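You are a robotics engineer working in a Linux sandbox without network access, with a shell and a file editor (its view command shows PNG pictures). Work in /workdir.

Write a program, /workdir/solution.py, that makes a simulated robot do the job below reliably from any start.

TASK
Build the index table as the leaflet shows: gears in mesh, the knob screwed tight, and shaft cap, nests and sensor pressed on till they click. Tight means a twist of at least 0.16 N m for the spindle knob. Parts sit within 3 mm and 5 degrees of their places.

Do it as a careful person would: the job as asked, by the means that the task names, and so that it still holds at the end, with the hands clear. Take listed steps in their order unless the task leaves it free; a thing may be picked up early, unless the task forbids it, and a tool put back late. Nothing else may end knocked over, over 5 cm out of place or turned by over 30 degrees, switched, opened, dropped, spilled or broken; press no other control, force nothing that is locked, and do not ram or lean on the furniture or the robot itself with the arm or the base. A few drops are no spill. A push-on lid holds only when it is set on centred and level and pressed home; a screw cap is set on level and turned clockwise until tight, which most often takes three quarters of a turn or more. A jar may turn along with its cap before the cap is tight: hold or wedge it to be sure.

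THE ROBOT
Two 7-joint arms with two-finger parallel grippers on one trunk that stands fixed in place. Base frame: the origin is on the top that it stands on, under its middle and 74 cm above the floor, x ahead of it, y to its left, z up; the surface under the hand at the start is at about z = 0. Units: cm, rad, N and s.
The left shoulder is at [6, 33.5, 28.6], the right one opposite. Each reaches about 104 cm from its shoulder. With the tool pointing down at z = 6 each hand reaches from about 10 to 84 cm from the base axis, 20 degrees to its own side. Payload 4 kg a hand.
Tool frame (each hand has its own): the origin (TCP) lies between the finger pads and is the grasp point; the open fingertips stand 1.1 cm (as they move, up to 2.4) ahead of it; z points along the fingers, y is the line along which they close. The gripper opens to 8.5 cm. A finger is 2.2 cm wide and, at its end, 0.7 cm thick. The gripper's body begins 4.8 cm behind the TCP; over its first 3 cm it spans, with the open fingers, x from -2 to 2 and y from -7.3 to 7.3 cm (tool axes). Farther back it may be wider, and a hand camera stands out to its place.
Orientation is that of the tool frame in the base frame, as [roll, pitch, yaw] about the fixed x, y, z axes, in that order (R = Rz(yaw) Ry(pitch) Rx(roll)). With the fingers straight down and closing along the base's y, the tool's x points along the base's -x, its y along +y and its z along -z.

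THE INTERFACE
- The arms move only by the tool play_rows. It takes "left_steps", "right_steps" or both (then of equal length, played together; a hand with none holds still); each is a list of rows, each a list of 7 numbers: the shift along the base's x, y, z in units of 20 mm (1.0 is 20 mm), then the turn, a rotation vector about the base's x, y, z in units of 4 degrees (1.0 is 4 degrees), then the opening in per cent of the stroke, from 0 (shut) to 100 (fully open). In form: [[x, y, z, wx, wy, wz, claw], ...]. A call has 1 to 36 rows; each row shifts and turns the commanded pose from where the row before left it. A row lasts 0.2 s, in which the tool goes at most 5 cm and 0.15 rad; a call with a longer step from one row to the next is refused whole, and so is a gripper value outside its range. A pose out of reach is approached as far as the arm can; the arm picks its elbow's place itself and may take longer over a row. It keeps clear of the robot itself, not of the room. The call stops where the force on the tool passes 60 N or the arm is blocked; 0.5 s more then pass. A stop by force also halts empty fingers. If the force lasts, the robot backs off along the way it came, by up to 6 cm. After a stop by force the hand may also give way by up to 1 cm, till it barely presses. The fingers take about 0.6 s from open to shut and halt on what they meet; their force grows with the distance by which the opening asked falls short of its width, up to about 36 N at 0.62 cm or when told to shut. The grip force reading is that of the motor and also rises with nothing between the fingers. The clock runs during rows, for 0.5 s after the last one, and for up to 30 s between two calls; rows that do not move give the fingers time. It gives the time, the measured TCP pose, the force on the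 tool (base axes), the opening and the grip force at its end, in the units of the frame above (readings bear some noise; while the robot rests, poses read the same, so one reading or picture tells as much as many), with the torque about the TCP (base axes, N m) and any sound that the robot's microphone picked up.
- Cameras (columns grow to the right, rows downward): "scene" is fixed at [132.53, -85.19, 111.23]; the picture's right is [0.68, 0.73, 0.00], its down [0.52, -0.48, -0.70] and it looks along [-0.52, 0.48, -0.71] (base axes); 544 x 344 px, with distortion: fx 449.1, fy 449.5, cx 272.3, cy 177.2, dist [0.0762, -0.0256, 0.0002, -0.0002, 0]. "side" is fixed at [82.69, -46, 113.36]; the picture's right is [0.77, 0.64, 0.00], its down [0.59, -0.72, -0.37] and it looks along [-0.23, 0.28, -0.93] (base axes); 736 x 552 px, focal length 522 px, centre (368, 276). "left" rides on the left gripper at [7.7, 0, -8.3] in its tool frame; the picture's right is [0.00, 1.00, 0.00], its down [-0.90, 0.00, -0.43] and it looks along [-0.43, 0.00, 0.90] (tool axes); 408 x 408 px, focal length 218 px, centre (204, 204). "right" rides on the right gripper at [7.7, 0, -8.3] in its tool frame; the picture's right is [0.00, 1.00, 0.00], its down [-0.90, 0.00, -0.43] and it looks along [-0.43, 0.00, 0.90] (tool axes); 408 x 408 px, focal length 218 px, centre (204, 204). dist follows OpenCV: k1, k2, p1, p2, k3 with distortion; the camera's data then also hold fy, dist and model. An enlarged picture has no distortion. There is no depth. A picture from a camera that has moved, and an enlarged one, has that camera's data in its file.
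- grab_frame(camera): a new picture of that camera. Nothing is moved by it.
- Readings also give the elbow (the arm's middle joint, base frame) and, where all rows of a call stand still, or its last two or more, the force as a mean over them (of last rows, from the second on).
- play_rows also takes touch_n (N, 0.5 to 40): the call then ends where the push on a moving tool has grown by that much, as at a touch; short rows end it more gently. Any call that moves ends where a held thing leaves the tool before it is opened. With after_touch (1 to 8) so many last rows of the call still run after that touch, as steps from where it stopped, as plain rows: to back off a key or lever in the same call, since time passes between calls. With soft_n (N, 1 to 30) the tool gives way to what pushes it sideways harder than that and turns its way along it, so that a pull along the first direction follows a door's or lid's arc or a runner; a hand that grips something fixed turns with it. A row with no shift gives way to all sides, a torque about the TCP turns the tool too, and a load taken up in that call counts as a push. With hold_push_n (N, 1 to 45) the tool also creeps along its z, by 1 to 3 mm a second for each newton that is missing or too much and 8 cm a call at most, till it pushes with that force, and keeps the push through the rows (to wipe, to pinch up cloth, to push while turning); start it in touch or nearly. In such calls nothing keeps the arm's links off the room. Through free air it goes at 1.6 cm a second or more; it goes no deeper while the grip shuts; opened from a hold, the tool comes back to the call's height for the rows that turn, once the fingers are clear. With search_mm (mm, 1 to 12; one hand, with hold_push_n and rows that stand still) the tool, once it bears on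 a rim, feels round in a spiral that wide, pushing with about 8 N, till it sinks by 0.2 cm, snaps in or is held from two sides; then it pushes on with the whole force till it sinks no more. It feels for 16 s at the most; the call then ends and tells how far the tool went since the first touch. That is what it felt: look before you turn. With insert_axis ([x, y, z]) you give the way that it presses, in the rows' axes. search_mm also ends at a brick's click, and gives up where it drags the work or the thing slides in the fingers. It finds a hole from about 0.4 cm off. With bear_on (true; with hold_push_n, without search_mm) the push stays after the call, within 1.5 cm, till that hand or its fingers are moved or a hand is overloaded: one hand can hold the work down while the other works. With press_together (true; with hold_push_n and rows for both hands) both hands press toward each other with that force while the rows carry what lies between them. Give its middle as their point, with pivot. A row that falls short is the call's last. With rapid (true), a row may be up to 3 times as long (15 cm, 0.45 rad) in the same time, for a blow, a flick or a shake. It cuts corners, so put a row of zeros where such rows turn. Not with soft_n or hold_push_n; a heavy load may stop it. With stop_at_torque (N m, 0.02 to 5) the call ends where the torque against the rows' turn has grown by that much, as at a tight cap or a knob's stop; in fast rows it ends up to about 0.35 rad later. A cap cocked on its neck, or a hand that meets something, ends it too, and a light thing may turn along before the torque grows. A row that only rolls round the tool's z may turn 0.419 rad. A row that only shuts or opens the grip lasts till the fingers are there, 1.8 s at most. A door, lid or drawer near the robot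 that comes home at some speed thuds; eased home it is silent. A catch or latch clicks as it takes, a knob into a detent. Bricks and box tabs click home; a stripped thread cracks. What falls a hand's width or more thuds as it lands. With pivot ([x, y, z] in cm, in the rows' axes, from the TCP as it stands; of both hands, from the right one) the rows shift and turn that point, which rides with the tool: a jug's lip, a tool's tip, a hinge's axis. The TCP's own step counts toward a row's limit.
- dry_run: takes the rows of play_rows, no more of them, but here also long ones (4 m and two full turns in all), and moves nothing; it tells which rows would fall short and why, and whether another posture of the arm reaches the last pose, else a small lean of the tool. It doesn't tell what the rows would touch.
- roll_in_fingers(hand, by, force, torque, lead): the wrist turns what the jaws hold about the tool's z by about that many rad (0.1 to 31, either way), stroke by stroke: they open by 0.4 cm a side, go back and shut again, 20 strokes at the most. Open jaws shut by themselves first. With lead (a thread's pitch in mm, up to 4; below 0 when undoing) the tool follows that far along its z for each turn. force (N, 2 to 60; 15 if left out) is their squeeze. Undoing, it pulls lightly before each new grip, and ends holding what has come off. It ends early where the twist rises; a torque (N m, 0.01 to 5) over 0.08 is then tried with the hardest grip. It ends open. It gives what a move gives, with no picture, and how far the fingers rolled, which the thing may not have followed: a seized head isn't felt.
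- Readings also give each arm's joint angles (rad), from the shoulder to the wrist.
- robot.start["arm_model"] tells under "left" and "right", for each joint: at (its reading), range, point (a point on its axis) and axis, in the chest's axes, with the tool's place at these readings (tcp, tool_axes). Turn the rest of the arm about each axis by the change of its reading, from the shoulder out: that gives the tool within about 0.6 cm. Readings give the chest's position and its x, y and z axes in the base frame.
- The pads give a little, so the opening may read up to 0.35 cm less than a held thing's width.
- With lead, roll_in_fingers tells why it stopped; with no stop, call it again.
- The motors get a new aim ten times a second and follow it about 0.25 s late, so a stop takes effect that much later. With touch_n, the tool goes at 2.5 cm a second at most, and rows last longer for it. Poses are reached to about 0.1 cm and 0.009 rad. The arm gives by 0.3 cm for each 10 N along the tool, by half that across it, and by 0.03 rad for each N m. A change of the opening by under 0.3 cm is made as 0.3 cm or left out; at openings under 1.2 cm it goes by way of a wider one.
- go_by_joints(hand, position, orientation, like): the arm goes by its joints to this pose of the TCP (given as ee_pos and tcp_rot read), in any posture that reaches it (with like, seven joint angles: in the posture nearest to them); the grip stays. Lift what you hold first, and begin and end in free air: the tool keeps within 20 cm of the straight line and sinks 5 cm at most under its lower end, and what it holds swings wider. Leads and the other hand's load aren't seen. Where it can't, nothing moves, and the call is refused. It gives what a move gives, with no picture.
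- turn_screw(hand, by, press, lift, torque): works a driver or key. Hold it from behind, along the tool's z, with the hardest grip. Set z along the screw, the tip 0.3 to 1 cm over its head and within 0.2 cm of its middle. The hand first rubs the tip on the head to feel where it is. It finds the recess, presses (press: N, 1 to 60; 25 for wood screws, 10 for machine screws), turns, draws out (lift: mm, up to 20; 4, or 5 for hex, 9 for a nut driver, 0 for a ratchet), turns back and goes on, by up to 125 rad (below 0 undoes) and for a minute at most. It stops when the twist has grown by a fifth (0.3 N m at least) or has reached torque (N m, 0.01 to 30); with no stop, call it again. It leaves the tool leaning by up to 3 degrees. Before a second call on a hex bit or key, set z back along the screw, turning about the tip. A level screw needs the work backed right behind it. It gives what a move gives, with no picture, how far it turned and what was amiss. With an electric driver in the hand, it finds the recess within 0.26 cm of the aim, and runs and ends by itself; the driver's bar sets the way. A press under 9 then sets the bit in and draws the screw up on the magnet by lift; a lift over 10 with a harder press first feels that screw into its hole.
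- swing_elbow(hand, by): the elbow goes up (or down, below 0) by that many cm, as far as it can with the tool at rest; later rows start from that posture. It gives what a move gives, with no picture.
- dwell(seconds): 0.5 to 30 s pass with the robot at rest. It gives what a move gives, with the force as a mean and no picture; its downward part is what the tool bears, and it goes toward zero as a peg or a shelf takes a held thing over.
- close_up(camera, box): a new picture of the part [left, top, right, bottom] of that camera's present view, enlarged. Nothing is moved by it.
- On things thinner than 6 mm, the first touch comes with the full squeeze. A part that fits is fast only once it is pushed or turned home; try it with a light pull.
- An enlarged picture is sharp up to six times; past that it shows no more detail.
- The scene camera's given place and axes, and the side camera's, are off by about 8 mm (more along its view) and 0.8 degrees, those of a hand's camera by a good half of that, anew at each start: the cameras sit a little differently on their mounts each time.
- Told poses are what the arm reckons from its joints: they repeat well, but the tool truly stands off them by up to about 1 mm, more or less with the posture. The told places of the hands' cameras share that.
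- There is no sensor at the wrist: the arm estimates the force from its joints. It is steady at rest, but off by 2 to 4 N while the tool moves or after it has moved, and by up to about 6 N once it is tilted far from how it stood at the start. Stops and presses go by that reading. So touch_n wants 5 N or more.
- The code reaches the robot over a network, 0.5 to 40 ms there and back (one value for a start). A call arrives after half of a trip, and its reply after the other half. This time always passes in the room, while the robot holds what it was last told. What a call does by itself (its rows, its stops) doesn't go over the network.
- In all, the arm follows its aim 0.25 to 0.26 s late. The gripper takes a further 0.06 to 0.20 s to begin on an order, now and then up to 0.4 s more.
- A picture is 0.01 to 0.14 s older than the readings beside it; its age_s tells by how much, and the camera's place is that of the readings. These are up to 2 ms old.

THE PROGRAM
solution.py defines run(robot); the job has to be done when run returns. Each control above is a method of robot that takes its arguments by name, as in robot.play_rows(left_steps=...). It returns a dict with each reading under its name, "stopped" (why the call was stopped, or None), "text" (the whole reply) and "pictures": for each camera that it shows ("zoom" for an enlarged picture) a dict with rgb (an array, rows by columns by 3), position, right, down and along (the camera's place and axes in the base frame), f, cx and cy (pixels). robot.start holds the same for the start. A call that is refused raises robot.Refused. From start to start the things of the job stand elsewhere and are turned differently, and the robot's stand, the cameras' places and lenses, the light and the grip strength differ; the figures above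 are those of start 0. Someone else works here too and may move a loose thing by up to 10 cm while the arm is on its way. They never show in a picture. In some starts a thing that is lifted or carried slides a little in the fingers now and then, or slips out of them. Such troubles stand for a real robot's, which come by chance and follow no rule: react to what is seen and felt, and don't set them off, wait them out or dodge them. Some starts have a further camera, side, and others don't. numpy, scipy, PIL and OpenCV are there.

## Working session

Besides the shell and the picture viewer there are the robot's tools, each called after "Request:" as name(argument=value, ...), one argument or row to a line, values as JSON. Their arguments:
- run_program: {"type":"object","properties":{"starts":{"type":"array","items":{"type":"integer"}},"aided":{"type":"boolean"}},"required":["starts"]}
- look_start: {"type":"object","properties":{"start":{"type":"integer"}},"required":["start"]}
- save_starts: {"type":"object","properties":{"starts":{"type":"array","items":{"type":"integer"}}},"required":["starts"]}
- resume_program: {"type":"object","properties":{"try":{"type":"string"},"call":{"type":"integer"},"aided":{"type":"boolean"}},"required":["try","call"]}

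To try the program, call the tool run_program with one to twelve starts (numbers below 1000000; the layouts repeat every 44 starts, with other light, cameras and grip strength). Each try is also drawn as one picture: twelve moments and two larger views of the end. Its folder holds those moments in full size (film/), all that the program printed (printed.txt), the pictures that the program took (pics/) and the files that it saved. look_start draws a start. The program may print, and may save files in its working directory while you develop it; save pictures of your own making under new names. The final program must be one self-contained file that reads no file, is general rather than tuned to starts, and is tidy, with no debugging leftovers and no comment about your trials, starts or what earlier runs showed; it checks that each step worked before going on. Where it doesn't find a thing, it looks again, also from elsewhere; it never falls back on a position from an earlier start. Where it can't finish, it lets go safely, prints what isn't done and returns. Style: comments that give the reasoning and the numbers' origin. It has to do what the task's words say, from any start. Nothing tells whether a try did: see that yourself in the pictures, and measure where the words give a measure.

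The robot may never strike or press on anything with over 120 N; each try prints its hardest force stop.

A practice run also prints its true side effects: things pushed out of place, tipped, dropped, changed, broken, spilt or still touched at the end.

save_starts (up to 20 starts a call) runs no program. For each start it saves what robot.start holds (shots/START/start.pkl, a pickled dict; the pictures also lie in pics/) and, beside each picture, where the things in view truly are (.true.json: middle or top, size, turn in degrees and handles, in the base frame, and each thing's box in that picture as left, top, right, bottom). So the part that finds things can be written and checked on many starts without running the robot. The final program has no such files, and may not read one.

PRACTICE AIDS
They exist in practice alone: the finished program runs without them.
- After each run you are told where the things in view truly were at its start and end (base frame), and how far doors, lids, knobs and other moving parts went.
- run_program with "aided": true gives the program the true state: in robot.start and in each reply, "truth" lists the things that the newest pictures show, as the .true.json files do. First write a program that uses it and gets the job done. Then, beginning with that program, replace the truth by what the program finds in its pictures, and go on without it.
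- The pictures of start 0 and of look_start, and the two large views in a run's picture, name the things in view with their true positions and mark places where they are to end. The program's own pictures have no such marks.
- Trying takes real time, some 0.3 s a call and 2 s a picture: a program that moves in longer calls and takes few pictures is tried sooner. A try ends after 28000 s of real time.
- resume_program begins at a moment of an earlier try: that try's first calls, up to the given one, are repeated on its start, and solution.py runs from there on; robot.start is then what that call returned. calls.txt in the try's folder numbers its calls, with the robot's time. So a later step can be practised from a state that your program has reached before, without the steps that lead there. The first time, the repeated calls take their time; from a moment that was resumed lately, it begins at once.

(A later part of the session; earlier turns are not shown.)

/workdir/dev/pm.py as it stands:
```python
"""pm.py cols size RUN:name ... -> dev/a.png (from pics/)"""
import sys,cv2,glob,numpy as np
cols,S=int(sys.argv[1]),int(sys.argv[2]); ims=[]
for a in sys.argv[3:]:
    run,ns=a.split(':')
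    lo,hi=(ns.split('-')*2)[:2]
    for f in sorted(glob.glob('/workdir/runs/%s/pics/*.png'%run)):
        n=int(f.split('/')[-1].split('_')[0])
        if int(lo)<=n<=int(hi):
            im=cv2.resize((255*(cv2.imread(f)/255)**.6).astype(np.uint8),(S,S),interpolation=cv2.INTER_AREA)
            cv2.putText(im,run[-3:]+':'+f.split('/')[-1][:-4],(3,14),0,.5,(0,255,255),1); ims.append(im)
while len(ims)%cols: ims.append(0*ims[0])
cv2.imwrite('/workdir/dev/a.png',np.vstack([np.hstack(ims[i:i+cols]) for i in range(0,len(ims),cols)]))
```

View /workdir/dev/a.png

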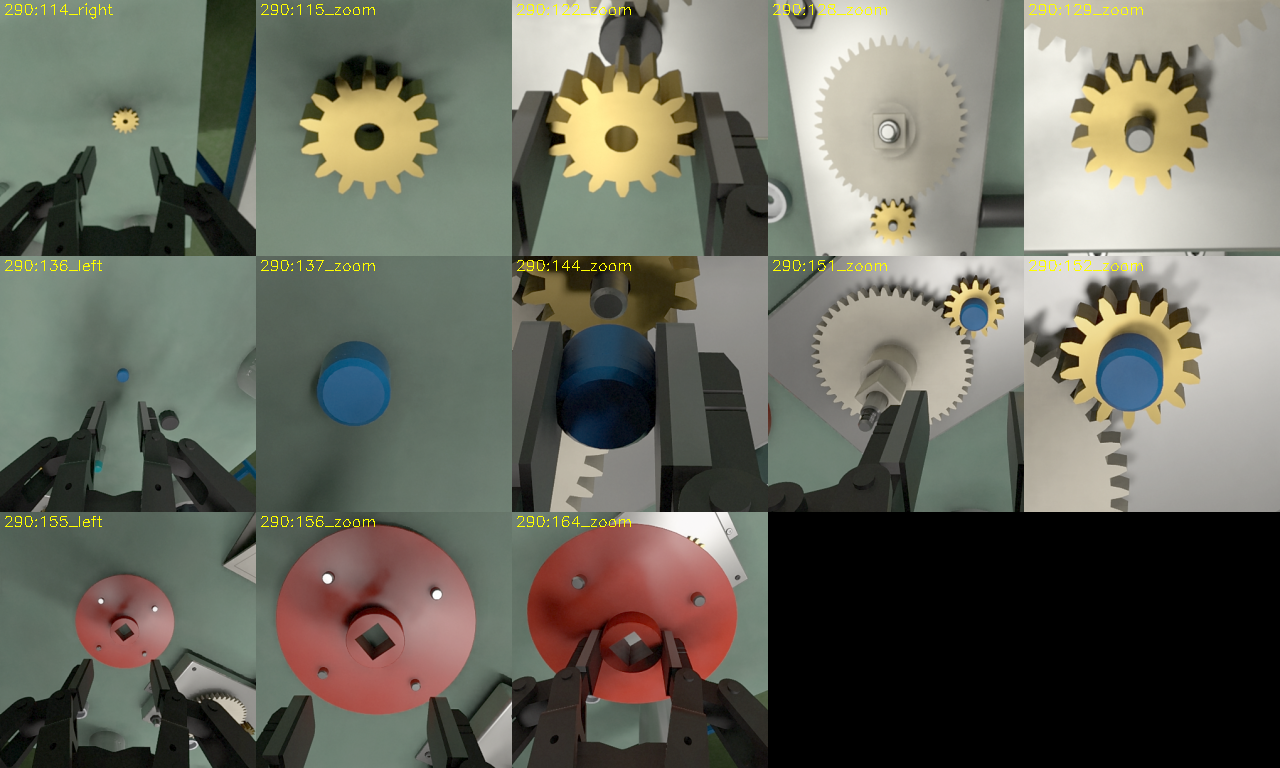

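```bash
cd /workdir && python dev/pm.py 6 212 038_start285:62-104 038_start285:164-215; sed -n 55,100p runs/038_start285/calls.txt | tr '\n' ';'
```

```text
55 108.7 s dwell;56 109.8 s play_rows;57 110.5 s play_rows;58 110.6 s grab_frame;59 110.8 s close_up;60 112.1 s play_rows;61 112.8 s go_by_joints;62 112.9 s grab_frame;63 113.1 s close_up;64 117.4 s play_rows;65 118.8 s play_rows;66 120.3 s play_rows;67 124.0 s go_by_joints;68 125.7 s play_rows;69 125.7 s close_up;70 127.9 s play_rows;71 133.5 s play_rows;72 134.5 s dwell;73 135.7 s play_rows;74 137.2 s play_rows;75 137.2 s close_up;76 138.2 s play_rows;77 141.5 s go_by_joints;78 141.5 s grab_frame;79 141.8 s close_up;80 146.2 s play_rows;81 147.8 s play_rows;82 149.3 s play_rows;83 152.6 s go_by_joints;84 154.3 s play_rows;85 154.4 s close_up;86 157.3 s play_rows;87 164.7 s play_rows;88 165.6 s play_rows;89 167.6 s play_rows;90 167.6 s close_up;91 167.8 s close_up;92 172.7 s go_by_joints;93 173.8 s play_rows;94 176.3 s go_by_joints;95 180.0 s go_by_joints;96 182.7 s go_by_joints;97 185.5 s go_by_joints;98 185.6 s grab_frame;99 185.9 s close_up;100 190.2 s play_rows;
```

View /workdir/dev/a.png

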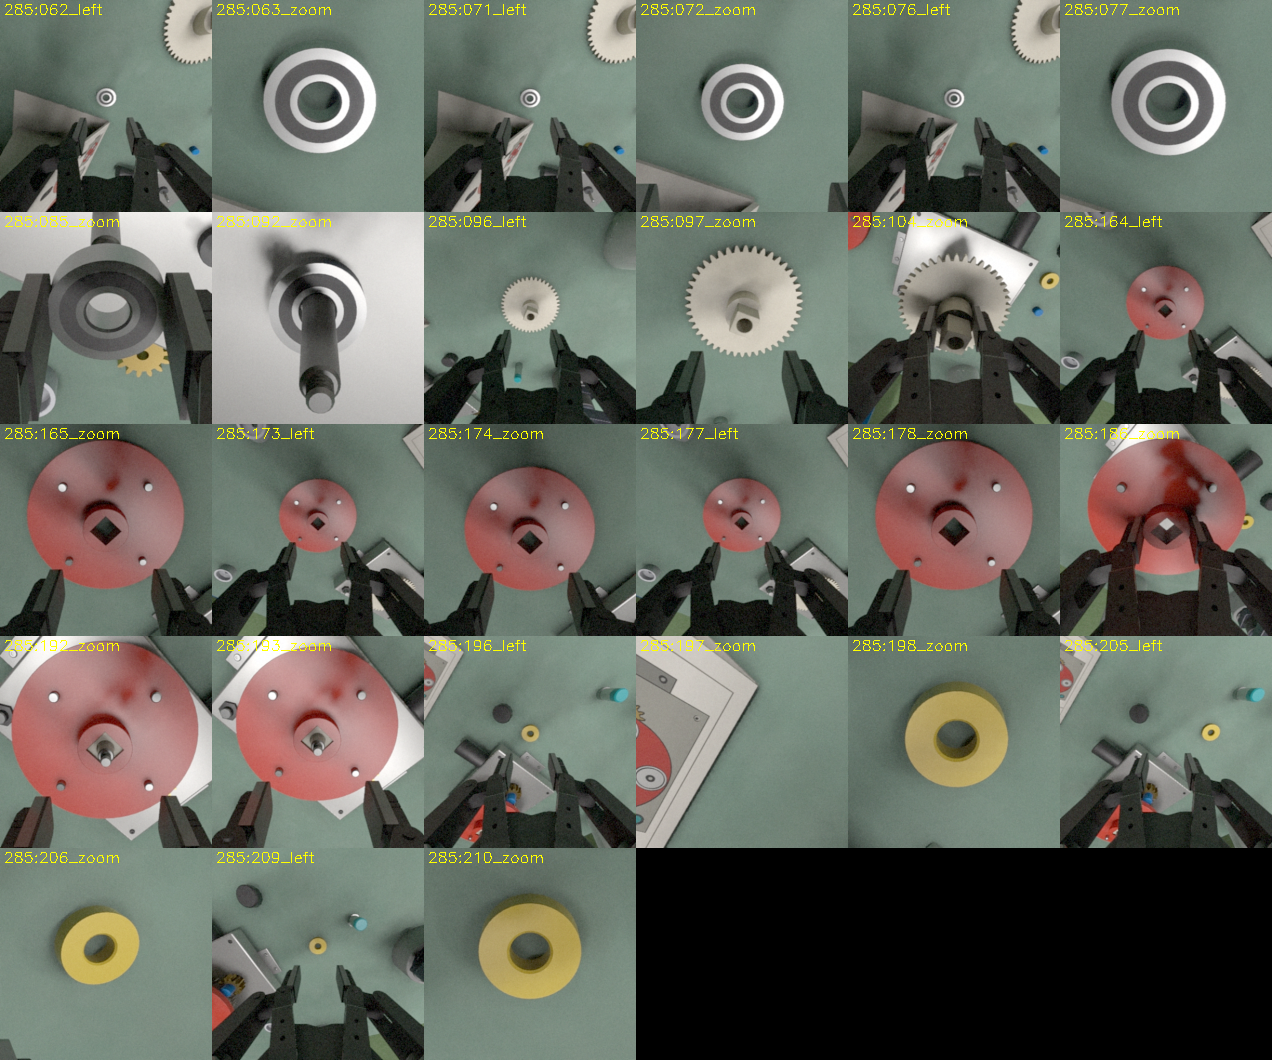

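```bash
cd /workdir && grep -n -i -E "#.*(\bstart [0-9]|trial|\btry\b|\btries\b|earlier run|practice|debug|TODO)|print\(|open\(|imwrite|pickle|np\.save|np\.load" solution.py; cat src/20_vision.py src/30_body.py | grep -n -E '"""|#' | cut -c1-170
```

```text
43:    print(f"Note: {trouble}.")
2000:    print("Not done: " + ", ".join(undone) + "." if undone else "The index table is built.")
1:# ---------------------------------------------------------------- pictures
3:FIXED = 1e-4    # the spread of a parameter that is known
4:DARK = 14       # under this grey level the grain drowns most edges
8:    """A picture with its camera. mount corrects the camera's told place: a shift and a rotation
9:    vector in the camera's own axes. balls and solids are what may stand in the line of sight."""
16:        self.centre = np.array([picture["cx"], picture["cy"]]) - 0.5     # pixel centres are whole numbers
21:        # The offset of 6 grey levels keeps the grain of dark pixels from passing for colour.
25:            # The bench top is the picture's main pale green: (-0.25, -0.16), give or take 0.15 of cast.
60:        """Pixels to the cm at a point."""
74:        """The image's values at the points' pixels, 0 outside the picture."""
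79:        """The pixels whose sight reaches down to the height z; worked out on a coarser raster."""
87:        """A wire at a pose. One with flanks is given as a function of the eye's place."""
91:        """Which samples of a placed wire face this camera, unhidden. Those at a grazing angle are
92:        left out: they crowd on one line, and would fit any straight edge."""
97:        """The samples' pixels, and the picture's unit vectors along and across their edges."""
104:        """For each sample the nearby edge across it, within reach pixels: its pixel, its normal
105:        and whether there is one. Colour edges count as much as those of brightness."""
115:        peaks = (middle >= slope[:, 2:]) & (middle > slope[:, :-2]) & (middle > 2.5)    # above the grain
124:        """The share of a wire's visible samples that lie on an edge: grain alone gives about 0.2,
125:        a true fit over 0.7. Where both sides of a sample are black, a missing edge tells little."""
137:        """Of a wire's visible samples, those that lie on an edge less those that don't."""
141:        """The best pose on rasters round the guesses, shifted along two axes."""
145:        """Of the guesses with any of the shifts, which lie a step apart, the pose whose samples
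146:        meet the most contrast across their edges and not along them."""
150:        # Doubled angles make an edge's two polarities alike; 3 grey levels is a faint edge.
169:        """A pose fitted to the edges. spread is how far it may be off: a shift, then a turn, in
170:        the frame's axes. A robust loss drops samples that caught a shadow or a glint."""
191:    """Whether the lines from the eye to the points miss all balls (x, y, z, radius) and solids."""
208:    """An upright part's pose on the level of the guess and within half of it."""
212:    if kind is LARGE_GEAR:      # its teeth first, then the tooth that the square points at
218:    if kind is DISC:            # its rim first, then the turn of the pegs and the square
226:    """A small fallen part's pose on the level of the guess and within half of it. Unless the guess
227:    lies flat, its heading may be off by 0.5 and its tilt by 0.1."""
234:    for tip in (0.03, 0.0):     # a change of tilt takes it off its level, so it is put back and fitted again
242:    """The pose of a wide part that leans or lies on something, within half of the guess as the
243:    camera sees it. Its rims tell its tilt and, by their size, its distance; then its turn is found."""
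254:    """How well a part fits the picture: 0 if its colour is wrong."""
260:    """A part like the guess as the picture shows it, and how well it fits."""
267:    """Seen edge on, a grey part is a mere oblong, and corners of the robot, the leaflet or the machine
268:    fit that with a count of up to 50. So it has to do better, or have bench or shadow all round it."""
277:    """Of several ways for a part to lie, the one that explains the most edges, and how well it fits.
278:    The first guess and those with the top up start 10 ahead, as some parts have both ends alike."""
286:    """A known part in a nearer picture; None if it isn't there. A glint may wash out its colour.
287:    One that has fallen over may have settled at another tilt, or have been seen the wrong way round."""
300:    """A part on its post, where it may be caught up to 2.2 too high, and how well it fits."""
309:    """The table's turn from the plate's axes, and how well that fits. The large gear tells it or,
311:    another, and they may be hidden; so a quarter away from the last known turn costs half a nest's samples."""
325:    """A held part's pose in the tool's frame, and how well it fits. Between the pads it can slide
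328:    The pads centre it sideways, but the camera's place is known only to about 0.1."""
348:    """The plate's pose in a hand camera's picture. The camera may be 1 nearer or farther than
349:    told, and a wire of the wrong size catches on the chamfers, so several distances are tried."""
358:    """The plate's pose, to about 2 cm, from wide pictures: a grey rectangle with bench top round
359:    it, bolted at a known place on a bench of known outline, which also tells front from back."""
384:    """The leaflet's pose, on the half of the bench behind the plate: a board without any green,
385:    with the green of the bench or the wall all round its edge."""
402:# ---------------------------------------------------------------- the robot's shape and reach
407:# The trunk as balls (x, y, z, radius): its foot, the clamp on it and the pole that leans back.
412:# The arm as (link, height with the arm stretched upright, radius); the joints' housings are the thick spots.
417:COLUMN, FOREARM, WRIST = 7, 14, 17      # where these begin among the balls; the column all but stands still
421:    """How far the fingertips stand ahead of the TCP: they swing on links 5.7 long, from 1.1 ahead
422:    when open to 2.4 when shut."""
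427:    """The hand in the tool's frame: the wrist's module, the camera and the fingers' links, which
428:    are the first twelve, then the pads."""
441:    """An arm's kinematics, from the told model turned back to all joints at 0."""
470:        """Joints for tool poses, and which poses are in reach. The third joint is kept at 0, so
472:        bench and of the walls. A closed form, then Newton steps for the links' small offsets."""
500:        # A nearly straight elbow or wrist makes small tool moves into large joint moves.
509:        """Balls round the arm, and those given in the tool's frame, for each set of joints."""
```

Request:
run_program(
  starts=[293,294,295,296,297,298,299,300,301,302,303,304],
)

```text
start 293: the program ran to its end; ended at 808 s after 335 calls; force stops 0; side effects: none; picture: runs/039_start293/film.png
truly, at the start (base frame, cm): bearing middle [36.8, 0.6, 0.5], turned 115.0 degrees; large gear middle [21.5, -3.4, 2.6], turned 152.0 degrees; small gear middle [14.9, -19.9, 0.7], turned 66.0 degrees; index disc middle [58.0, 38.7, 1.2], turned -52.0 degrees; collar middle [28.1, 5.2, 0.5], turned 153.0 degrees; shaft cap middle [5.0, 14.4, 0.7], turned -126.0 degrees; spindle knob middle [17.3, 20.2, 1.0], turned -48.0 degrees; position sensor middle [7.1, 24.2, 2.3], turned 29.0 degrees; workpiece nest middle [55.2, 60.2, 0.9], turned -105.0 degrees; workpiece nest middle [49.4, 17.8, 0.9], turned -67.0 degrees; workpiece nest middle [73.9, 45.3, 0.9], turned 140.0 degrees; workpiece nest middle [29.5, 41.5, 0.9], turned -1.0 degrees; leaflet middle [54.5, -3.9, 13.3], turned -131.0 degrees
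truly, at the end (base frame, cm): bearing middle [36.0, 23.4, 3.5], turned 47.0 degrees; large gear middle [36.1, 23.3, 6.6], turned 134.0 degrees; small gear middle [30.9, 18.2, 4.5], turned 147.0 degrees; index disc middle [36.1, 23.3, 8.2], turned -46.0 degrees; collar middle [36.1, 23.4, 9.8], turned -109.0 degrees; shaft cap middle [30.9, 18.2, 6.0], turned 159.0 degrees; spindle knob middle [36.1, 23.3, 11.5], turned -7.0 degrees; position sensor middle [37.1, 32.9, 5.9], turned -166.0 degrees; workpiece nest middle [39.8, 19.5, 8.7], turned -159.0 degrees; workpiece nest middle [32.3, 19.6, 8.7], turned 30.0 degrees; workpiece nest middle [39.9, 27.0, 8.7], turned 132.0 degrees; workpiece nest middle [32.4, 27.1, 8.7], turned -47.0 degrees
Note: the fingers didn't get the bearing.
The index table is built.

start 294: the program ran to its end; ended at 953 s after 409 calls; force stops 0; side effects: none; picture: runs/039_start294/film.png
truly, at the start (base frame, cm): bearing middle [42.1, -38.5, 0.5], turned 63.0 degrees; large gear middle [64.9, -37.0, 2.6], turned 144.0 degrees; small gear middle [53.5, -28.6, 0.7], turned 61.0 degrees; index disc middle [27.1, -1.6, 1.2], turned 31.0 degrees; collar middle [29.3, -38.6, 0.5], turned -37.0 degrees; shaft cap middle [47.7, -11.6, 0.7], turned -119.0 degrees; spindle knob middle [50.2, -18.5, 1.0], turned -180.0 degrees; position sensor middle [49.4, -37.9, 2.3], turned 32.0 degrees; workpiece nest middle [-1.3, -13.1, 0.9], turned 130.0 degrees; workpiece nest middle [14.4, 11.7, 0.9], turned -74.0 degrees; workpiece nest middle [14.5, -21.2, 0.9], turned 49.0 degrees; workpiece nest middle [17.7, -30.7, 0.9], turned -174.0 degrees; leaflet middle [58.1, -2.0, 13.3], turned -44.0 degrees
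truly, at the end (base frame, cm): bearing middle [33.2, -20.5, 3.5], turned 159.0 degrees; large gear middle [33.2, -20.5, 6.6], turned 135.0 degrees; small gear middle [38.4, -25.7, 4.5], turned 25.0 degrees; index disc middle [33.2, -20.4, 8.2], turned 44.0 degrees; collar middle [33.2, -20.5, 9.8], turned 109.0 degrees; shaft cap middle [38.4, -25.7, 6.0], turned -179.0 degrees; spindle knob middle [33.2, -20.5, 11.5], turned 143.0 degrees; position sensor middle [23.7, -19.4, 5.9], turned -161.0 degrees; workpiece nest middle [36.9, -24.2, 8.7], turned 166.0 degrees; workpiece nest middle [37.0, -16.7, 8.7], turned -119.0 degrees; workpiece nest middle [29.5, -16.6, 8.7], turned -64.0 degrees; workpiece nest middle [29.4, -24.1, 8.7], turned 78.0 degrees; leaflet middle [58.1, -2.0, 13.3], turned -44.0 degrees
Note: the right arm was stopped on its way: stopped (right hand): the held thing left the tool; the commanded pose is now the measured one.
Note: the nest can't be set on as it is held.
The index table is built.

start 295: the program ran to its end; ended at 858 s after 354 calls; force stops 0; side effects: none; picture: runs/039_start295/film.png
truly, at the start (base frame, cm): bearing middle [14.8, 21.3, 0.5], turned -126.0 degrees; large gear middle [38.0, -14.3, 2.6], turned -62.0 degrees; small gear middle [7.4, 15.3, 0.7], turned 0.0 degrees; index disc middle [37.0, 42.6, 1.2], turned -95.0 degrees; collar middle [24.7, 1.2, 0.5], turned -32.0 degrees; shaft cap middle [22.8, -9.8, 0.7], turned 141.0 degrees; spindle knob middle [15.4, 5.9, 1.0], turned 21.0 degrees; position sensor middle [21.6, -18.2, 2.3], turned 96.0 degrees; workpiece nest middle [10.6, 58.5, 0.9], turned -98.0 degrees; workpiece nest middle [45.1, 58.4, 0.9], turned 99.0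 degrees; workpiece nest middle [18.7, 36.7, 0.9], turned 44.0 degrees; workpiece nest middle [20.0, 59.9, 0.9], turned 98.0 degrees; leaflet middle [60.1, 25.3, 13.3], turned -96.0 degrees
truly, at the end (base frame, cm): bearing middle [29.0, 22.0, 3.5], turned -39.0 degrees; large gear middle [29.1, 22.0, 6.6], turned -3.0 degrees; small gear middle [29.0, 14.6, 4.5], turned 75.0 degrees; index disc middle [29.1, 22.0, 8.2], turned 179.0 degrees; collar middle [29.0, 22.0, 9.8], turned 6.0 degrees; shaft cap middle [29.0, 14.7, 6.0], turned 155.0 degrees; spindle knob middle [29.0, 22.0, 11.5], turned 18.0 degrees; position sensor middle [23.0, 29.5, 5.9], turned -152.0 degrees; workpiece nest middle [29.1, 27.3, 8.7], turned 134.0 degrees; workpiece nest middle [29.0, 16.7, 8.7], turned 18.0 degrees; workpiece nest middle [23.8, 22.1, 8.7], turned -91.0 degrees; workpiece nest middle [34.4, 22.0, 8.7], turned 22.0 degrees
The index table is built.

start 296: the program ran to its end; ended at 829 s after 348 calls; force stops 0; side effects: none; picture: runs/039_start296/film.png
truly, at the start (base frame, cm): bearing middle [25.1, 0.5, 0.5], turned 47.0 degrees; large gear middle [37.0, -16.7, 2.6], turned -33.0 degrees; small gear middle [14.5, 9.9, 0.7], turned -166.0 degrees; index disc middle [35.3, 44.9, 1.2], turned -177.0 degrees; collar middle [41.1, -5.2, 0.5], turned 179.0 degrees; shaft cap middle [37.8, 6.9, 0.7], turned 52.0 degrees; spindle knob middle [15.5, 19.6, 1.0], turned -88.0 degrees; position sensor middle [18.6, -15.9, 2.3], turned 154.0 degrees; workpiece nest middle [16.4, 30.0, 0.9], turned 161.0 degrees; workpiece nest middle [19.0, 37.4, 0.9], turned -40.0 degrees; workpiece nest middle [25.9, 67.0, 0.9], turned 76.0 degrees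; workpiece nest middle [38.5, 66.9, 0.9], turned 62.0 degrees; leaflet middle [56.3, 11.9, 13.3], turned -90.0 degrees
truly, at the end (base frame, cm): bearing middle [29.0, 22.0, 3.5], turned 79.0 degrees; large gear middle [29.0, 22.0, 6.6], turned -2.0 degrees; small gear middle [29.0, 14.7, 4.5], turned -86.0 degrees; index disc middle [29.1, 22.0, 8.2], turned 179.0 degrees; collar middle [29.0, 22.0, 9.8], turned -29.0 degrees; shaft cap middle [29.0, 14.7, 6.0], turned 14.0 degrees; spindle knob middle [29.0, 22.0, 11.5], turned -42.0 degrees; position sensor middle [23.0, 29.5, 5.9], turned -132.0 degrees; workpiece nest middle [23.8, 22.0, 8.7], turned 140.0 degrees; workpiece nest middle [29.1, 27.3, 8.7], turned -137.0 degrees; workpiece nest middle [29.0, 16.7, 8.7], turned -38.0 degrees; workpiece nest middle [34.4, 21.9, 8.7], turned -7.0 degrees
Note: the large gear has to be taken another way.
The index table is built.

start 297: the program ran to its end; ended at 1051 s after 465 calls; force stops 0; side effects: none; picture: runs/039_start297/film.png
truly, at the start (base frame, cm): bearing middle [3.5, -70.1, 0.5], turned -55.0 degrees; large gear middle [9.1, -57.4, 2.6], turned 88.0 degrees; small gear middle [22.4, -66.5, 0.7], turned 53.0 degrees; index disc middle [27.0, -1.2, 1.2], turned 90.0 degrees; collar middle [28.9, -38.8, 0.5], turned -47.0 degrees; shaft cap middle [25.4, -47.6, 0.7], turned -147.0 degrees; spindle knob middle [33.9, -65.0, 1.0], turned -6.0 degrees; position sensor middle [40.2, -49.4, 2.3], turned -121.0 degrees; workpiece nest middle [7.4, -19.7, 0.9], turned 85.0 degrees; workpiece nest middle [6.1, 10.6, 0.9], turned -165.0 degrees; workpiece nest middle [34.3, 12.5, 0.9], turned -86.0 degrees; workpiece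 nest middle [1.6, -11.0, 0.9], turned 96.0 degrees; leaflet middle [50.0, -25.0, 13.3], turned -92.0 degrees
truly, at the end (base frame, cm): bearing middle [24.0, -23.0, 3.5], turned 33.0 degrees; large gear middle [24.0, -23.0, 6.6], turned 88.0 degrees; small gear middle [24.0, -30.4, 4.5], turned 49.0 degrees; index disc middle [24.0, -23.0, 8.2], turned 90.0 degrees; collar middle [24.0, -23.0, 9.8], turned 16.0 degrees; shaft cap middle [24.0, -30.3, 6.0], turned -160.0 degrees; spindle knob middle [24.0, -23.0, 11.5], turned 99.0 degrees; position sensor middle [18.0, -15.5, 5.9], turned 59.0 degrees; workpiece nest middle [24.0, -28.3, 8.7], turned -14.0 degrees; workpiece nest middle [18.7, -23.0, 8.7], turned -167.0 degrees; workpiece nest middle [24.0, -17.7, 8.7], turned -110.0 degrees; workpiece nest middle [29.3, -23.0, 8.7], turned 157.0 degrees
Note: the fingers didn't get the bearing.
The index table is built.

start 298: the program ran to its end; ended at 853 s after 351 calls; force stops 0; side effects: none; picture: runs/039_start298/film.png
truly, at the start (base frame, cm): bearing middle [36.8, 2.2, 0.5], turned 50.0 degrees; large gear middle [35.6, -16.2, 2.6], turned 111.0 degrees; small gear middle [19.9, -17.9, 0.7], turned 129.0 degrees; index disc middle [26.7, 39.8, 1.2], turned -90.0 degrees; collar middle [38.8, 14.8, 0.5], turned 127.0 degrees; shaft cap middle [16.3, -26.4, 0.7], turned -127.0 degrees; spindle knob middle [38.7, 31.8, 1.0], turned 166.0 degrees; position sensor middle [30.2, -26.5, 2.3], turned 16.0 degrees; workpiece nest middle [9.4, 19.2, 0.9], turned 4.0 degrees; workpiece nest middle [22.2, 58.3, 0.9], turned -104.0 degrees; workpiece nest middle [7.3, 54.2, 0.9], turned 149.0 degrees; workpiece nest middle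 [30.3, 51.7, 0.9], turned 133.0 degrees; leaflet middle [54.8, 20.2, 13.3], turned -96.0 degrees
truly, at the end (base frame, cm): bearing middle [24.0, 17.0, 3.5], turned 1.0 degrees; large gear middle [24.0, 16.9, 6.6], turned 179.0 degrees; small gear middle [24.0, 9.6, 4.5], turned 117.0 degrees; index disc middle [24.1, 16.9, 8.2], turned -91.0 degrees; collar middle [24.0, 17.0, 9.8], turned 136.0 degrees; shaft cap middle [24.0, 9.7, 6.0], turned 164.0 degrees; spindle knob middle [24.0, 17.0, 11.5], turned 121.0 degrees; position sensor middle [18.0, 24.5, 5.9], turned -52.0 degrees; workpiece nest middle [24.2, 22.2, 8.7], turned -122.0 degrees; workpiece nest middle [29.4, 16.8, 8.7], turned 157.0 degrees; workpiece nest middle [18.8, 17.0, 8.7], turned -123.0 degrees; workpiece nest middle [24.0, 11.6, 8.7], turned 42.0 degrees
The index table is built.

start 299: the program ran to its end; ended at 807 s after 331 calls; force stops 0; side effects: none; picture: runs/039_start299/film.png
truly, at the start (base frame, cm): bearing middle [13.8, 8.9, 0.5], turned -3.0 degrees; large gear middle [23.4, -24.7, 2.6], turned -114.0 degrees; small gear middle [43.0, 9.5, 0.7], turned -15.0 degrees; index disc middle [32.0, 45.8, 1.2], turned 6.0 degrees; collar middle [42.5, 28.1, 0.5], turned 160.0 degrees; shaft cap middle [23.5, -5.9, 0.7], turned -6.0 degrees; spindle knob middle [15.2, 20.1, 1.0], turned -165.0 degrees; position sensor middle [40.2, -24.9, 2.3], turned 163.0 degrees; workpiece nest middle [19.9, 48.2, 0.9], turned -83.0 degrees; workpiece nest middle [44.5, 67.6, 0.9], turned -9.0 degrees; workpiece nest middle [25.0, 67.6, 0.9], turned 114.0 degrees; workpiece nest middle [22.1, 59.5, 0.9], turned -124.0 degrees; leaflet middle [58.2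, 31.3, 13.3], turned -87.0 degrees
truly, at the end (base frame, cm): bearing middle [29.0, 22.0, 3.5], turned 18.0 degrees; large gear middle [29.1, 22.0, 6.6], turned -93.0 degrees; small gear middle [29.0, 14.6, 4.5], turned -26.0 degrees; index disc middle [29.0, 22.0, 8.2], turned 0.0 degrees; collar middle [29.0, 22.0, 9.8], turned 153.0 degrees; shaft cap middle [29.0, 14.7, 6.0], turned 24.0 degrees; spindle knob middle [29.0, 22.0, 11.5], turned 46.0 degrees; position sensor middle [23.0, 29.5, 5.9], turned -92.0 degrees; workpiece nest middle [29.0, 16.7, 8.7], turned 179.0 degrees; workpiece nest middle [29.1, 27.3, 8.7], turned -107.0 degrees; workpiece nest middle [34.3, 22.0, 8.7], turned 41.0 degrees; workpiece nest middle [23.7, 22.1, 8.7], turned 101.0 degrees
The index table is built.

start 300: the program ran to its end; ended at 860 s after 354 calls; force stops 0; side effects: none; picture: runs/039_start300/film.png
truly, at the start (base frame, cm): bearing middle [54.2, -51.4, 0.5], turned -77.0 degrees; large gear middle [68.6, -32.4, 2.6], turned 144.0 degrees; small gear middle [21.3, -27.8, 0.7], turned 129.0 degrees; index disc middle [21.2, 4.2, 1.2], turned -38.0 degrees; collar middle [25.2, -35.1, 0.5], turned 16.0 degrees; shaft cap middle [48.2, -47.8, 0.7], turned -122.0 degrees; spindle knob middle [45.1, -37.5, 1.0], turned -4.0 degrees; position sensor middle [69.8, -54.8, 2.3], turned 178.0 degrees; workpiece nest middle [42.8, -5.4, 0.9], turned 145.0 degrees; workpiece nest middle [13.2, -26.7, 0.9], turned 52.0 degrees; workpiece nest middle [7.4, 17.6, 0.9], turned -31.0 degrees; workpiece nest middle [-4.1, -18.4, 0.9], turned -47.0 degrees; leaflet middle [57.5, -0.3, 13.3], turned -45.0 degrees
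truly, at the end (base frame, cm): bearing middle [33.3, -20.5, 3.5], turned -28.0 degrees; large gear middle [33.3, -20.5, 6.6], turned 136.0 degrees; small gear middle [38.5, -25.7, 4.5], turned 57.0 degrees; index disc middle [33.3, -20.5, 8.2], turned -44.0 degrees; collar middle [33.3, -20.5, 9.8], turned 31.0 degrees; shaft cap middle [38.4, -25.7, 6.0], turned -85.0 degrees; spindle knob middle [33.2, -20.5, 11.5], turned 99.0 degrees; position sensor middle [23.7, -19.4, 5.9], turned -8.0 degrees; workpiece nest middle [37.1, -24.2, 8.7], turned 123.0 degrees; workpiece nest middle [29.6, -24.3, 8.7], turned -68.0 degrees; workpiece nest middle [29.5, -16.8, 8.7], turned -38.0 degrees; workpiece nest middle [37.0, -16.7, 8.7], turned -105.0 degrees; leaflet middle [57.5, -0.3, 13.3], turned -45.0 degrees
Note: the fingers didn't get the spindle knob.
The index table is built.

start 301: the program ran to its end; ended at 876 s after 366 calls; force stops 0; side effects: none; picture: runs/039_start301/film.png
truly, at the start (base frame, cm): bearing middle [11.6, 24.2, 0.5], turned 81.0 degrees; large gear middle [17.1, -2.8, 2.6], turned -61.0 degrees; small gear middle [19.4, 30.2, 0.7], turned -166.0 degrees; index disc middle [67.7, 37.9, 1.2], turned 26.0 degrees; collar middle [-5.6, 14.5, 0.5], turned -76.0 degrees; shaft cap middle [4.2, -15.3, 0.7], turned -103.0 degrees; spindle knob middle [22.4, 7.6, 1.0], turned -21.0 degrees; position sensor middle [25.3, -10.7, 2.3], turned 29.0 degrees; workpiece nest middle [49.3, 46.3, 0.9], turned 68.0 degrees; workpiece nest middle [32.8, 40.2, 0.9], turned -135.0 degrees; workpiece nest middle [43.9, 35.1, 0.9], turned 75.0 degrees; workpiece nest middle [57.9, 48.9, 0.9], turned 1.0 degrees; leaflet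 middle [55.3, 0.8, 13.3], turned -131.0 degrees
truly, at the end (base frame, cm): bearing middle [36.0, 23.3, 3.5], turned -152.0 degrees; large gear middle [36.1, 23.3, 6.6], turned -45.0 degrees; small gear middle [30.9, 18.1, 4.5], turned -35.0 degrees; index disc middle [36.1, 23.3, 8.2], turned 45.0 degrees; collar middle [36.1, 23.3, 9.8], turned 77.0 degrees; shaft cap middle [30.9, 18.2, 6.0], turned 18.0 degrees; spindle knob middle [36.1, 23.3, 11.5], turned -22.0 degrees; position sensor middle [37.1, 32.9, 5.9], turned 179.0 degrees; workpiece nest middle [32.4, 19.6, 8.7], turned 61.0 degrees; workpiece nest middle [39.8, 27.1, 8.7], turned -106.0 degrees; workpiece nest middle [32.3, 27.1, 8.7], turned 62.0 degrees; workpiece nest middle [39.9, 19.6, 8.7], turned -35.0 degrees
Note: the left hand was stopped on its way up.
Note: the fingers didn't get the nest.
The index table is built.

start 302: the program ran to its end; ended at 1080 s after 469 calls; force stops 0; side effects: none; picture: runs/039_start302/film.png
truly, at the start (base frame, cm): bearing middle [8.4, -66.7, 0.5], turned -137.0 degrees; large gear middle [32.4, -66.4, 2.6], turned -164.0 degrees; small gear middle [18.9, -70.1, 0.7], turned 18.0 degrees; index disc middle [40.4, 7.5, 1.2], turned 4.0 degrees; collar middle [37.5, -38.3, 0.5], turned -118.0 degrees; shaft cap middle [12.0, -38.8, 0.7], turned 41.0 degrees; spindle knob middle [22.8, -53.3, 1.0], turned 67.0 degrees; position sensor middle [38.2, -43.9, 2.3], turned 12.0 degrees; workpiece nest middle [39.5, -7.5, 0.9], turned -44.0 degrees; workpiece nest middle [4.4, -17.7, 0.9], turned -123.0 degrees; workpiece nest middle [28.4, 21.9, 0.9], turned -99.0 degrees; workpiece nest middle [40.0, -17.9, 0.9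], turned 35.0 degrees; leaflet middle [56.8, -28.0, 13.3], turned -91.0 degrees
truly, at the end (base frame, cm): bearing middle [23.9, -23.0, 3.5], turned -9.0 degrees; large gear middle [24.0, -23.0, 6.6], turned -89.0 degrees; small gear middle [24.0, -30.3, 4.5], turned 117.0 degrees; index disc middle [24.0, -23.0, 8.2], turned 1.0 degrees; collar middle [24.0, -23.0, 9.8], turned 14.0 degrees; shaft cap middle [24.0, -30.3, 6.0], turned 44.0 degrees; spindle knob middle [24.0, -23.0, 11.5], turned 174.0 degrees; position sensor middle [18.0, -15.5, 5.9], turned 111.0 degrees; workpiece nest middle [29.3, -23.0, 8.7], turned -49.0 degrees; workpiece nest middle [23.9, -17.7, 8.7], turned -25.0 degrees; workpiece nest middle [18.7, -23.1, 8.7], turned 130.0 degrees; workpiece nest middle [24.1, -28.3, 8.7], turned -1.0 degrees
Note: the left arm was stopped on its way: stopped (left hand): the held thing left the tool; the commanded pose is now the measured one.
Note: the left arm was stopped on its way: stopped (left hand): the held thing left the tool; the commanded pose is now the measured one.
The index table is built.

start 303: the program ran to its end; ended at 1193 s after 505 calls; force stops 0; side effects: none; picture: runs/039_start303/film.png
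truly, at the start (base frame, cm): bearing middle [28.6, -0.7, 0.5], turned 132.0 degrees; large gear middle [25.2, -32.1, 2.6], turned 81.0 degrees; small gear middle [1.4, 11.7, 0.7], turned -44.0 degrees; index disc middle [24.3, 38.9, 1.2], turned 69.0 degrees; collar middle [15.2, -11.2, 0.5], turned 166.0 degrees; shaft cap middle [7.6, 1.7, 0.7], turned 104.0 degrees; spindle knob middle [22.6, -9.2, 1.0], turned 22.0 degrees; position sensor middle [1.1, -14.6, 2.3], turned -112.0 degrees; workpiece nest middle [10.5, 41.4, 0.9], turned 154.0 degrees; workpiece nest middle [23.6, 59.9, 0.9], turned 59.0 degrees; workpiece nest middle [4.9, 20.9, 0.9], turned 131.0 degrees; workpiece nest middle [-4.6, 54.7, 0.9], turned 26.0 degrees; leaflet middle [49.5, 14.8, 13.3], turned -93.0 degrees
truly, at the end (base frame, cm): bearing middle [19.0, 17.0, 3.5], turned 102.0 degrees; large gear middle [19.0, 16.9, 6.6], turned 179.0 degrees; small gear middle [19.0, 9.6, 4.5], turned -32.0 degrees; index disc middle [19.0, 16.9, 8.2], turned 180.0 degrees; collar middle [19.0, 17.0, 9.8], turned -68.0 degrees; shaft cap middle [19.0, 9.7, 6.0], turned -136.0 degrees; spindle knob middle [19.0, 17.0, 11.5], turned 47.0 degrees; position sensor middle [13.0, 24.5, 5.9], turned 150.0 degrees; workpiece nest middle [19.0, 22.2, 8.7], turned 84.0 degrees; workpiece nest middle [19.0, 11.6, 8.7], turned -94.0 degrees; workpiece nest middle [13.7, 16.9, 8.7], turned -62.0 degrees; workpiece nest middle [24.3, 16.9, 8.7], turned -93.0 degrees
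Note: the large gear has to be taken another way.
Note: the fingers didn't get the index disc.
Note: the right hand was stopped on its way up.
Note: the left arm was stopped on its way: stopped (left hand): the held thing left the tool; the commanded pose is now the measured one.
Note: the left arm was stopped on its way: stopped (left hand): the held thing left the tool; the commanded pose is now the measured one.
Note: the right arm was stopped on its way: stopped (right hand): the held thing left the tool; the commanded pose is now the measured one.
The index table is built.

start 304: the program ran to its end; ended at 1167 s after 506 calls; force stops 0; side effects: none; picture: runs/039_start304/film.png
truly, at the start (base frame, cm): bearing middle [37.5, -20.4, 0.5], turned 23.0 degrees; large gear middle [43.2, -62.0, 2.6], turned 79.0 degrees; small gear middle [22.0, -50.2, 0.7], turned -152.0 degrees; index disc middle [22.8, 14.0, 1.2], turned -178.0 degrees; collar middle [11.8, -59.5, 0.5], turned 160.0 degrees; shaft cap middle [13.7, -36.1, 0.7], turned 166.0 degrees; spindle knob middle [31.2, -48.8, 1.0], turned 60.0 degrees; position sensor middle [19.7, -64.4, 2.3], turned 57.0 degrees; workpiece nest middle [30.9, -4.2, 0.9], turned 25.0 degrees; workpiece nest middle [19.9, -5.1, 0.9], turned 166.0 degrees; workpiece nest middle [13.5, -23.1, 0.9], turned 57.0 degrees; workpiece nest middle [-2.3, -16.5, 0.9], turned -114.0 degrees; leaflet middle [54.8, -28.7, 13.3], turned -91.0 degrees
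truly, at the end (base frame, cm): bearing middle [24.0, -23.1, 3.5], turned -29.0 degrees; large gear middle [24.0, -23.0, 6.6], turned 87.0 degrees; small gear middle [24.0, -30.4, 4.5], turned -104.0 degrees; index disc middle [24.0, -23.0, 8.2], turned 90.0 degrees; collar middle [24.0, -23.1, 9.8], turned 42.0 degrees; shaft cap middle [24.0, -30.3, 6.0], turned 161.0 degrees; spindle knob middle [24.0, -23.0, 11.5], turned 95.0 degrees; position sensor middle [18.0, -15.5, 5.9], turned -129.0 degrees; workpiece nest middle [24.0, -17.7, 8.7], turned 18.0 degrees; workpiece nest middle [29.3, -23.0, 8.7], turned -162.0 degrees; workpiece nest middle [24.1, -28.3, 8.7], turned 43.0 degrees; workpiece nest middle [18.7, -23.0, 8.7], turned -40.0 degrees
Note: the fingers didn't get the small gear.
Note: the shaft cap has to be taken another way.
Note: no arm can take the shaft cap.
Note: the collar can't be set on as it is held.
Note: the spindle knob sits askew in the fingers.
Note: the spindle knob sits askew in the fingers.
Note: no arm can take the nest.
The index table is built.
```

```bash
cd /workdir; cmp solution.py runs/039_start304/solution.py && cmp solution.py runs/038_start281/solution.py && echo same; cat runs/03[89]_start*/printed.txt | sed 's/the left /the /;s/the right /the /;s/(left hand)//;s/(right hand)//' | sort | uniq -c | sort -rn | cut -c1-150
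python - <<'E'
import glob,cv2,numpy as np,os
ims=[]
for run in ['038_start287','038_start292','039_start301','039_start303']:
    L=[l.split() for l in open(f'runs/{run}/calls.txt')]
    print(run,[(l[0],l[1],L[i-1][3]) for i,l in enumerate(L) if l[3]=='dwell'])
    print([os.path.basename(f)[:-4] for f in sorted(glob.glob(f'runs/{run}/pics/*.png')) if 'zoom' not in f][4:])
E
```

```text
same
     24 The index table is built.
      9 Note: the arm was stopped on its way: stopped : the held thing left the tool; the commanded pose is now the measured one.
      6 Note: the hand was stopped on its way up.
      3 Note: the large gear has to be taken another way.
      2 Note: the spindle knob sits askew in the fingers.
      2 Note: the shaft cap has to be taken another way.
      2 Note: the fingers didn't get the bearing.
      2 Note: no arm can take the shaft cap.
      1 Note: the position sensor has to be taken another way.
      1 Note: the nest isn't where it was.
      1 Note: the nest can't be set on as it is held.
      1 Note: the hand was stopped at the nest.
      1 Note: the fingers didn't get the spindle knob.
      1 Note: the fingers didn't get the small gear.
      1 Note: the fingers didn't get the nest.
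      1 Note: the fingers didn't get the large gear.
      1 Note: the fingers didn't get the index disc.
      1 Note: the fingers didn't get the collar.
      1 Note: the collar can't be set on as it is held.
      1 Note: the bearing slipped out.
      1 Note: the arm finds no free way.
      1 Note: no arm can take the position sensor.
      1 Note: no arm can take the nest.
038_start287 [('90', '159.3', 'play_rows'), ('213', '543.7', 'go_by_joints'), ('257', '612.9', 'go_by_joints')]
['035_left', '042_left', '049_left', '058_left', '077_left', '082_left', '102_left', '111_left', '115_left', '137_right', '160_left', '179_left', '196_left', '219_left', '240_left', '248_left', '253_left', '265_left', '286_left', '295_left', '299_left', '316_right', '339_right', '353_right', '383_right']
038_start292 [('123', '239.2', 'play_rows')]
['037_right', '049_right', '059_right', '062_right', '067_right', '074_right', '082_left', '100_left', '123_right', '144_left', '153_left', '157_left', '179_right', '199_right', '218_right', '235_right', '258_right', '281_left', '303_left', '326_right', '340_right', '369_right', '386_left']
039_start301 [('132', '285.6', 'play_rows'), ('314', '790.4', 'play_rows')]
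['037_left', '047_left', '052_left', '067_right', '090_left', '108_left', '132_right', '153_left', '162_left', '167_left', '187_left', '208_left', '229_right', '244_right', '261_right', '288_left', '310_left', '331_left', '351_left', '359_left', '363_left', '392_left']
039_start303 [('158', '307.7', 'play_rows'), ('184', '357.2', 'play_rows'), ('269', '679.7', 'go_by_joints'), ('312', '772.0', 'go_by_joints'), ('445', '1030.0', 'go_by_joints')]
['037_left', '049_left', '061_right', '085_left', '091_left', '108_right', '129_right', '148_right', '164_right', '184_right', '192_right', '196_right', '212_right', '220_right', '224_right', '247_left', '262_right', '279_right', '304_left', '322_left', '326_left', '349_left', '357_left', '361_left', '381_left', '399_right', '423_right', '437_right', '471_left', '487_right', '506_right', '512_right', '527_right']
```

```bash
cd /workdir && python dev/pm.py 6 212 038_start287:102-102 038_start287:111-111 038_start292:144-144 038_start292:153-153 039_start301:153-153 039_start301:162-162 039_start303:212-212 039_start303:220-220 039_start303:184-184 039_start303:192-192; ls runs/038_start286/pics | grep png | grep -v zoom | tr '\n' ' '
```

```text
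000_left.png 000_right.png 000_scene.png 000_side.png 034_right.png 046_right.png 051_right.png 058_left.png 080_right.png 099_right.png 118_right.png 139_right.png 159_left.png 174_left.png 193_right.png 216_right.png 238_left.png 246_left.png 252_left.png 277_right.png 292_right.png 315_left.png 329_left.png 362_right.png 377_left.png 
```

View /workdir/dev/a.png

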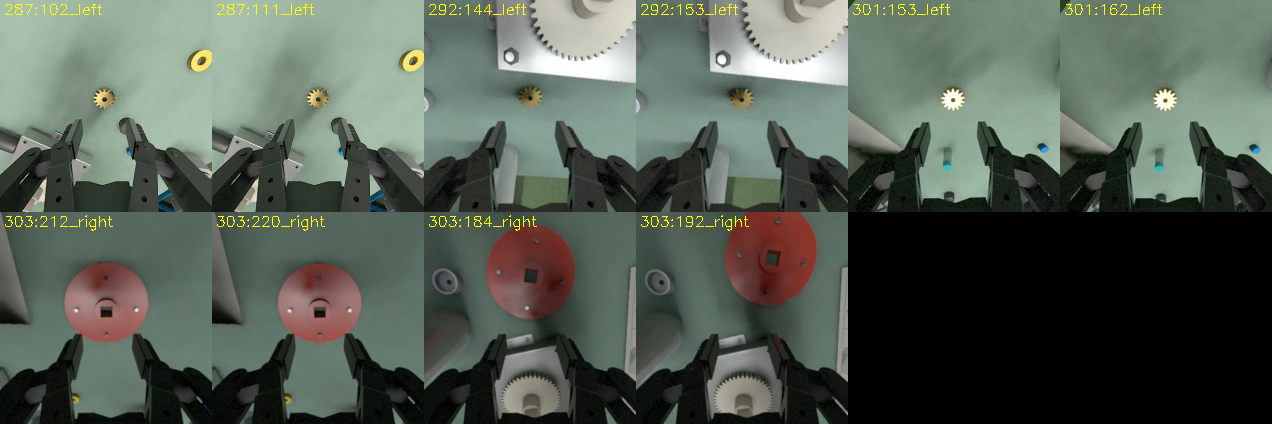

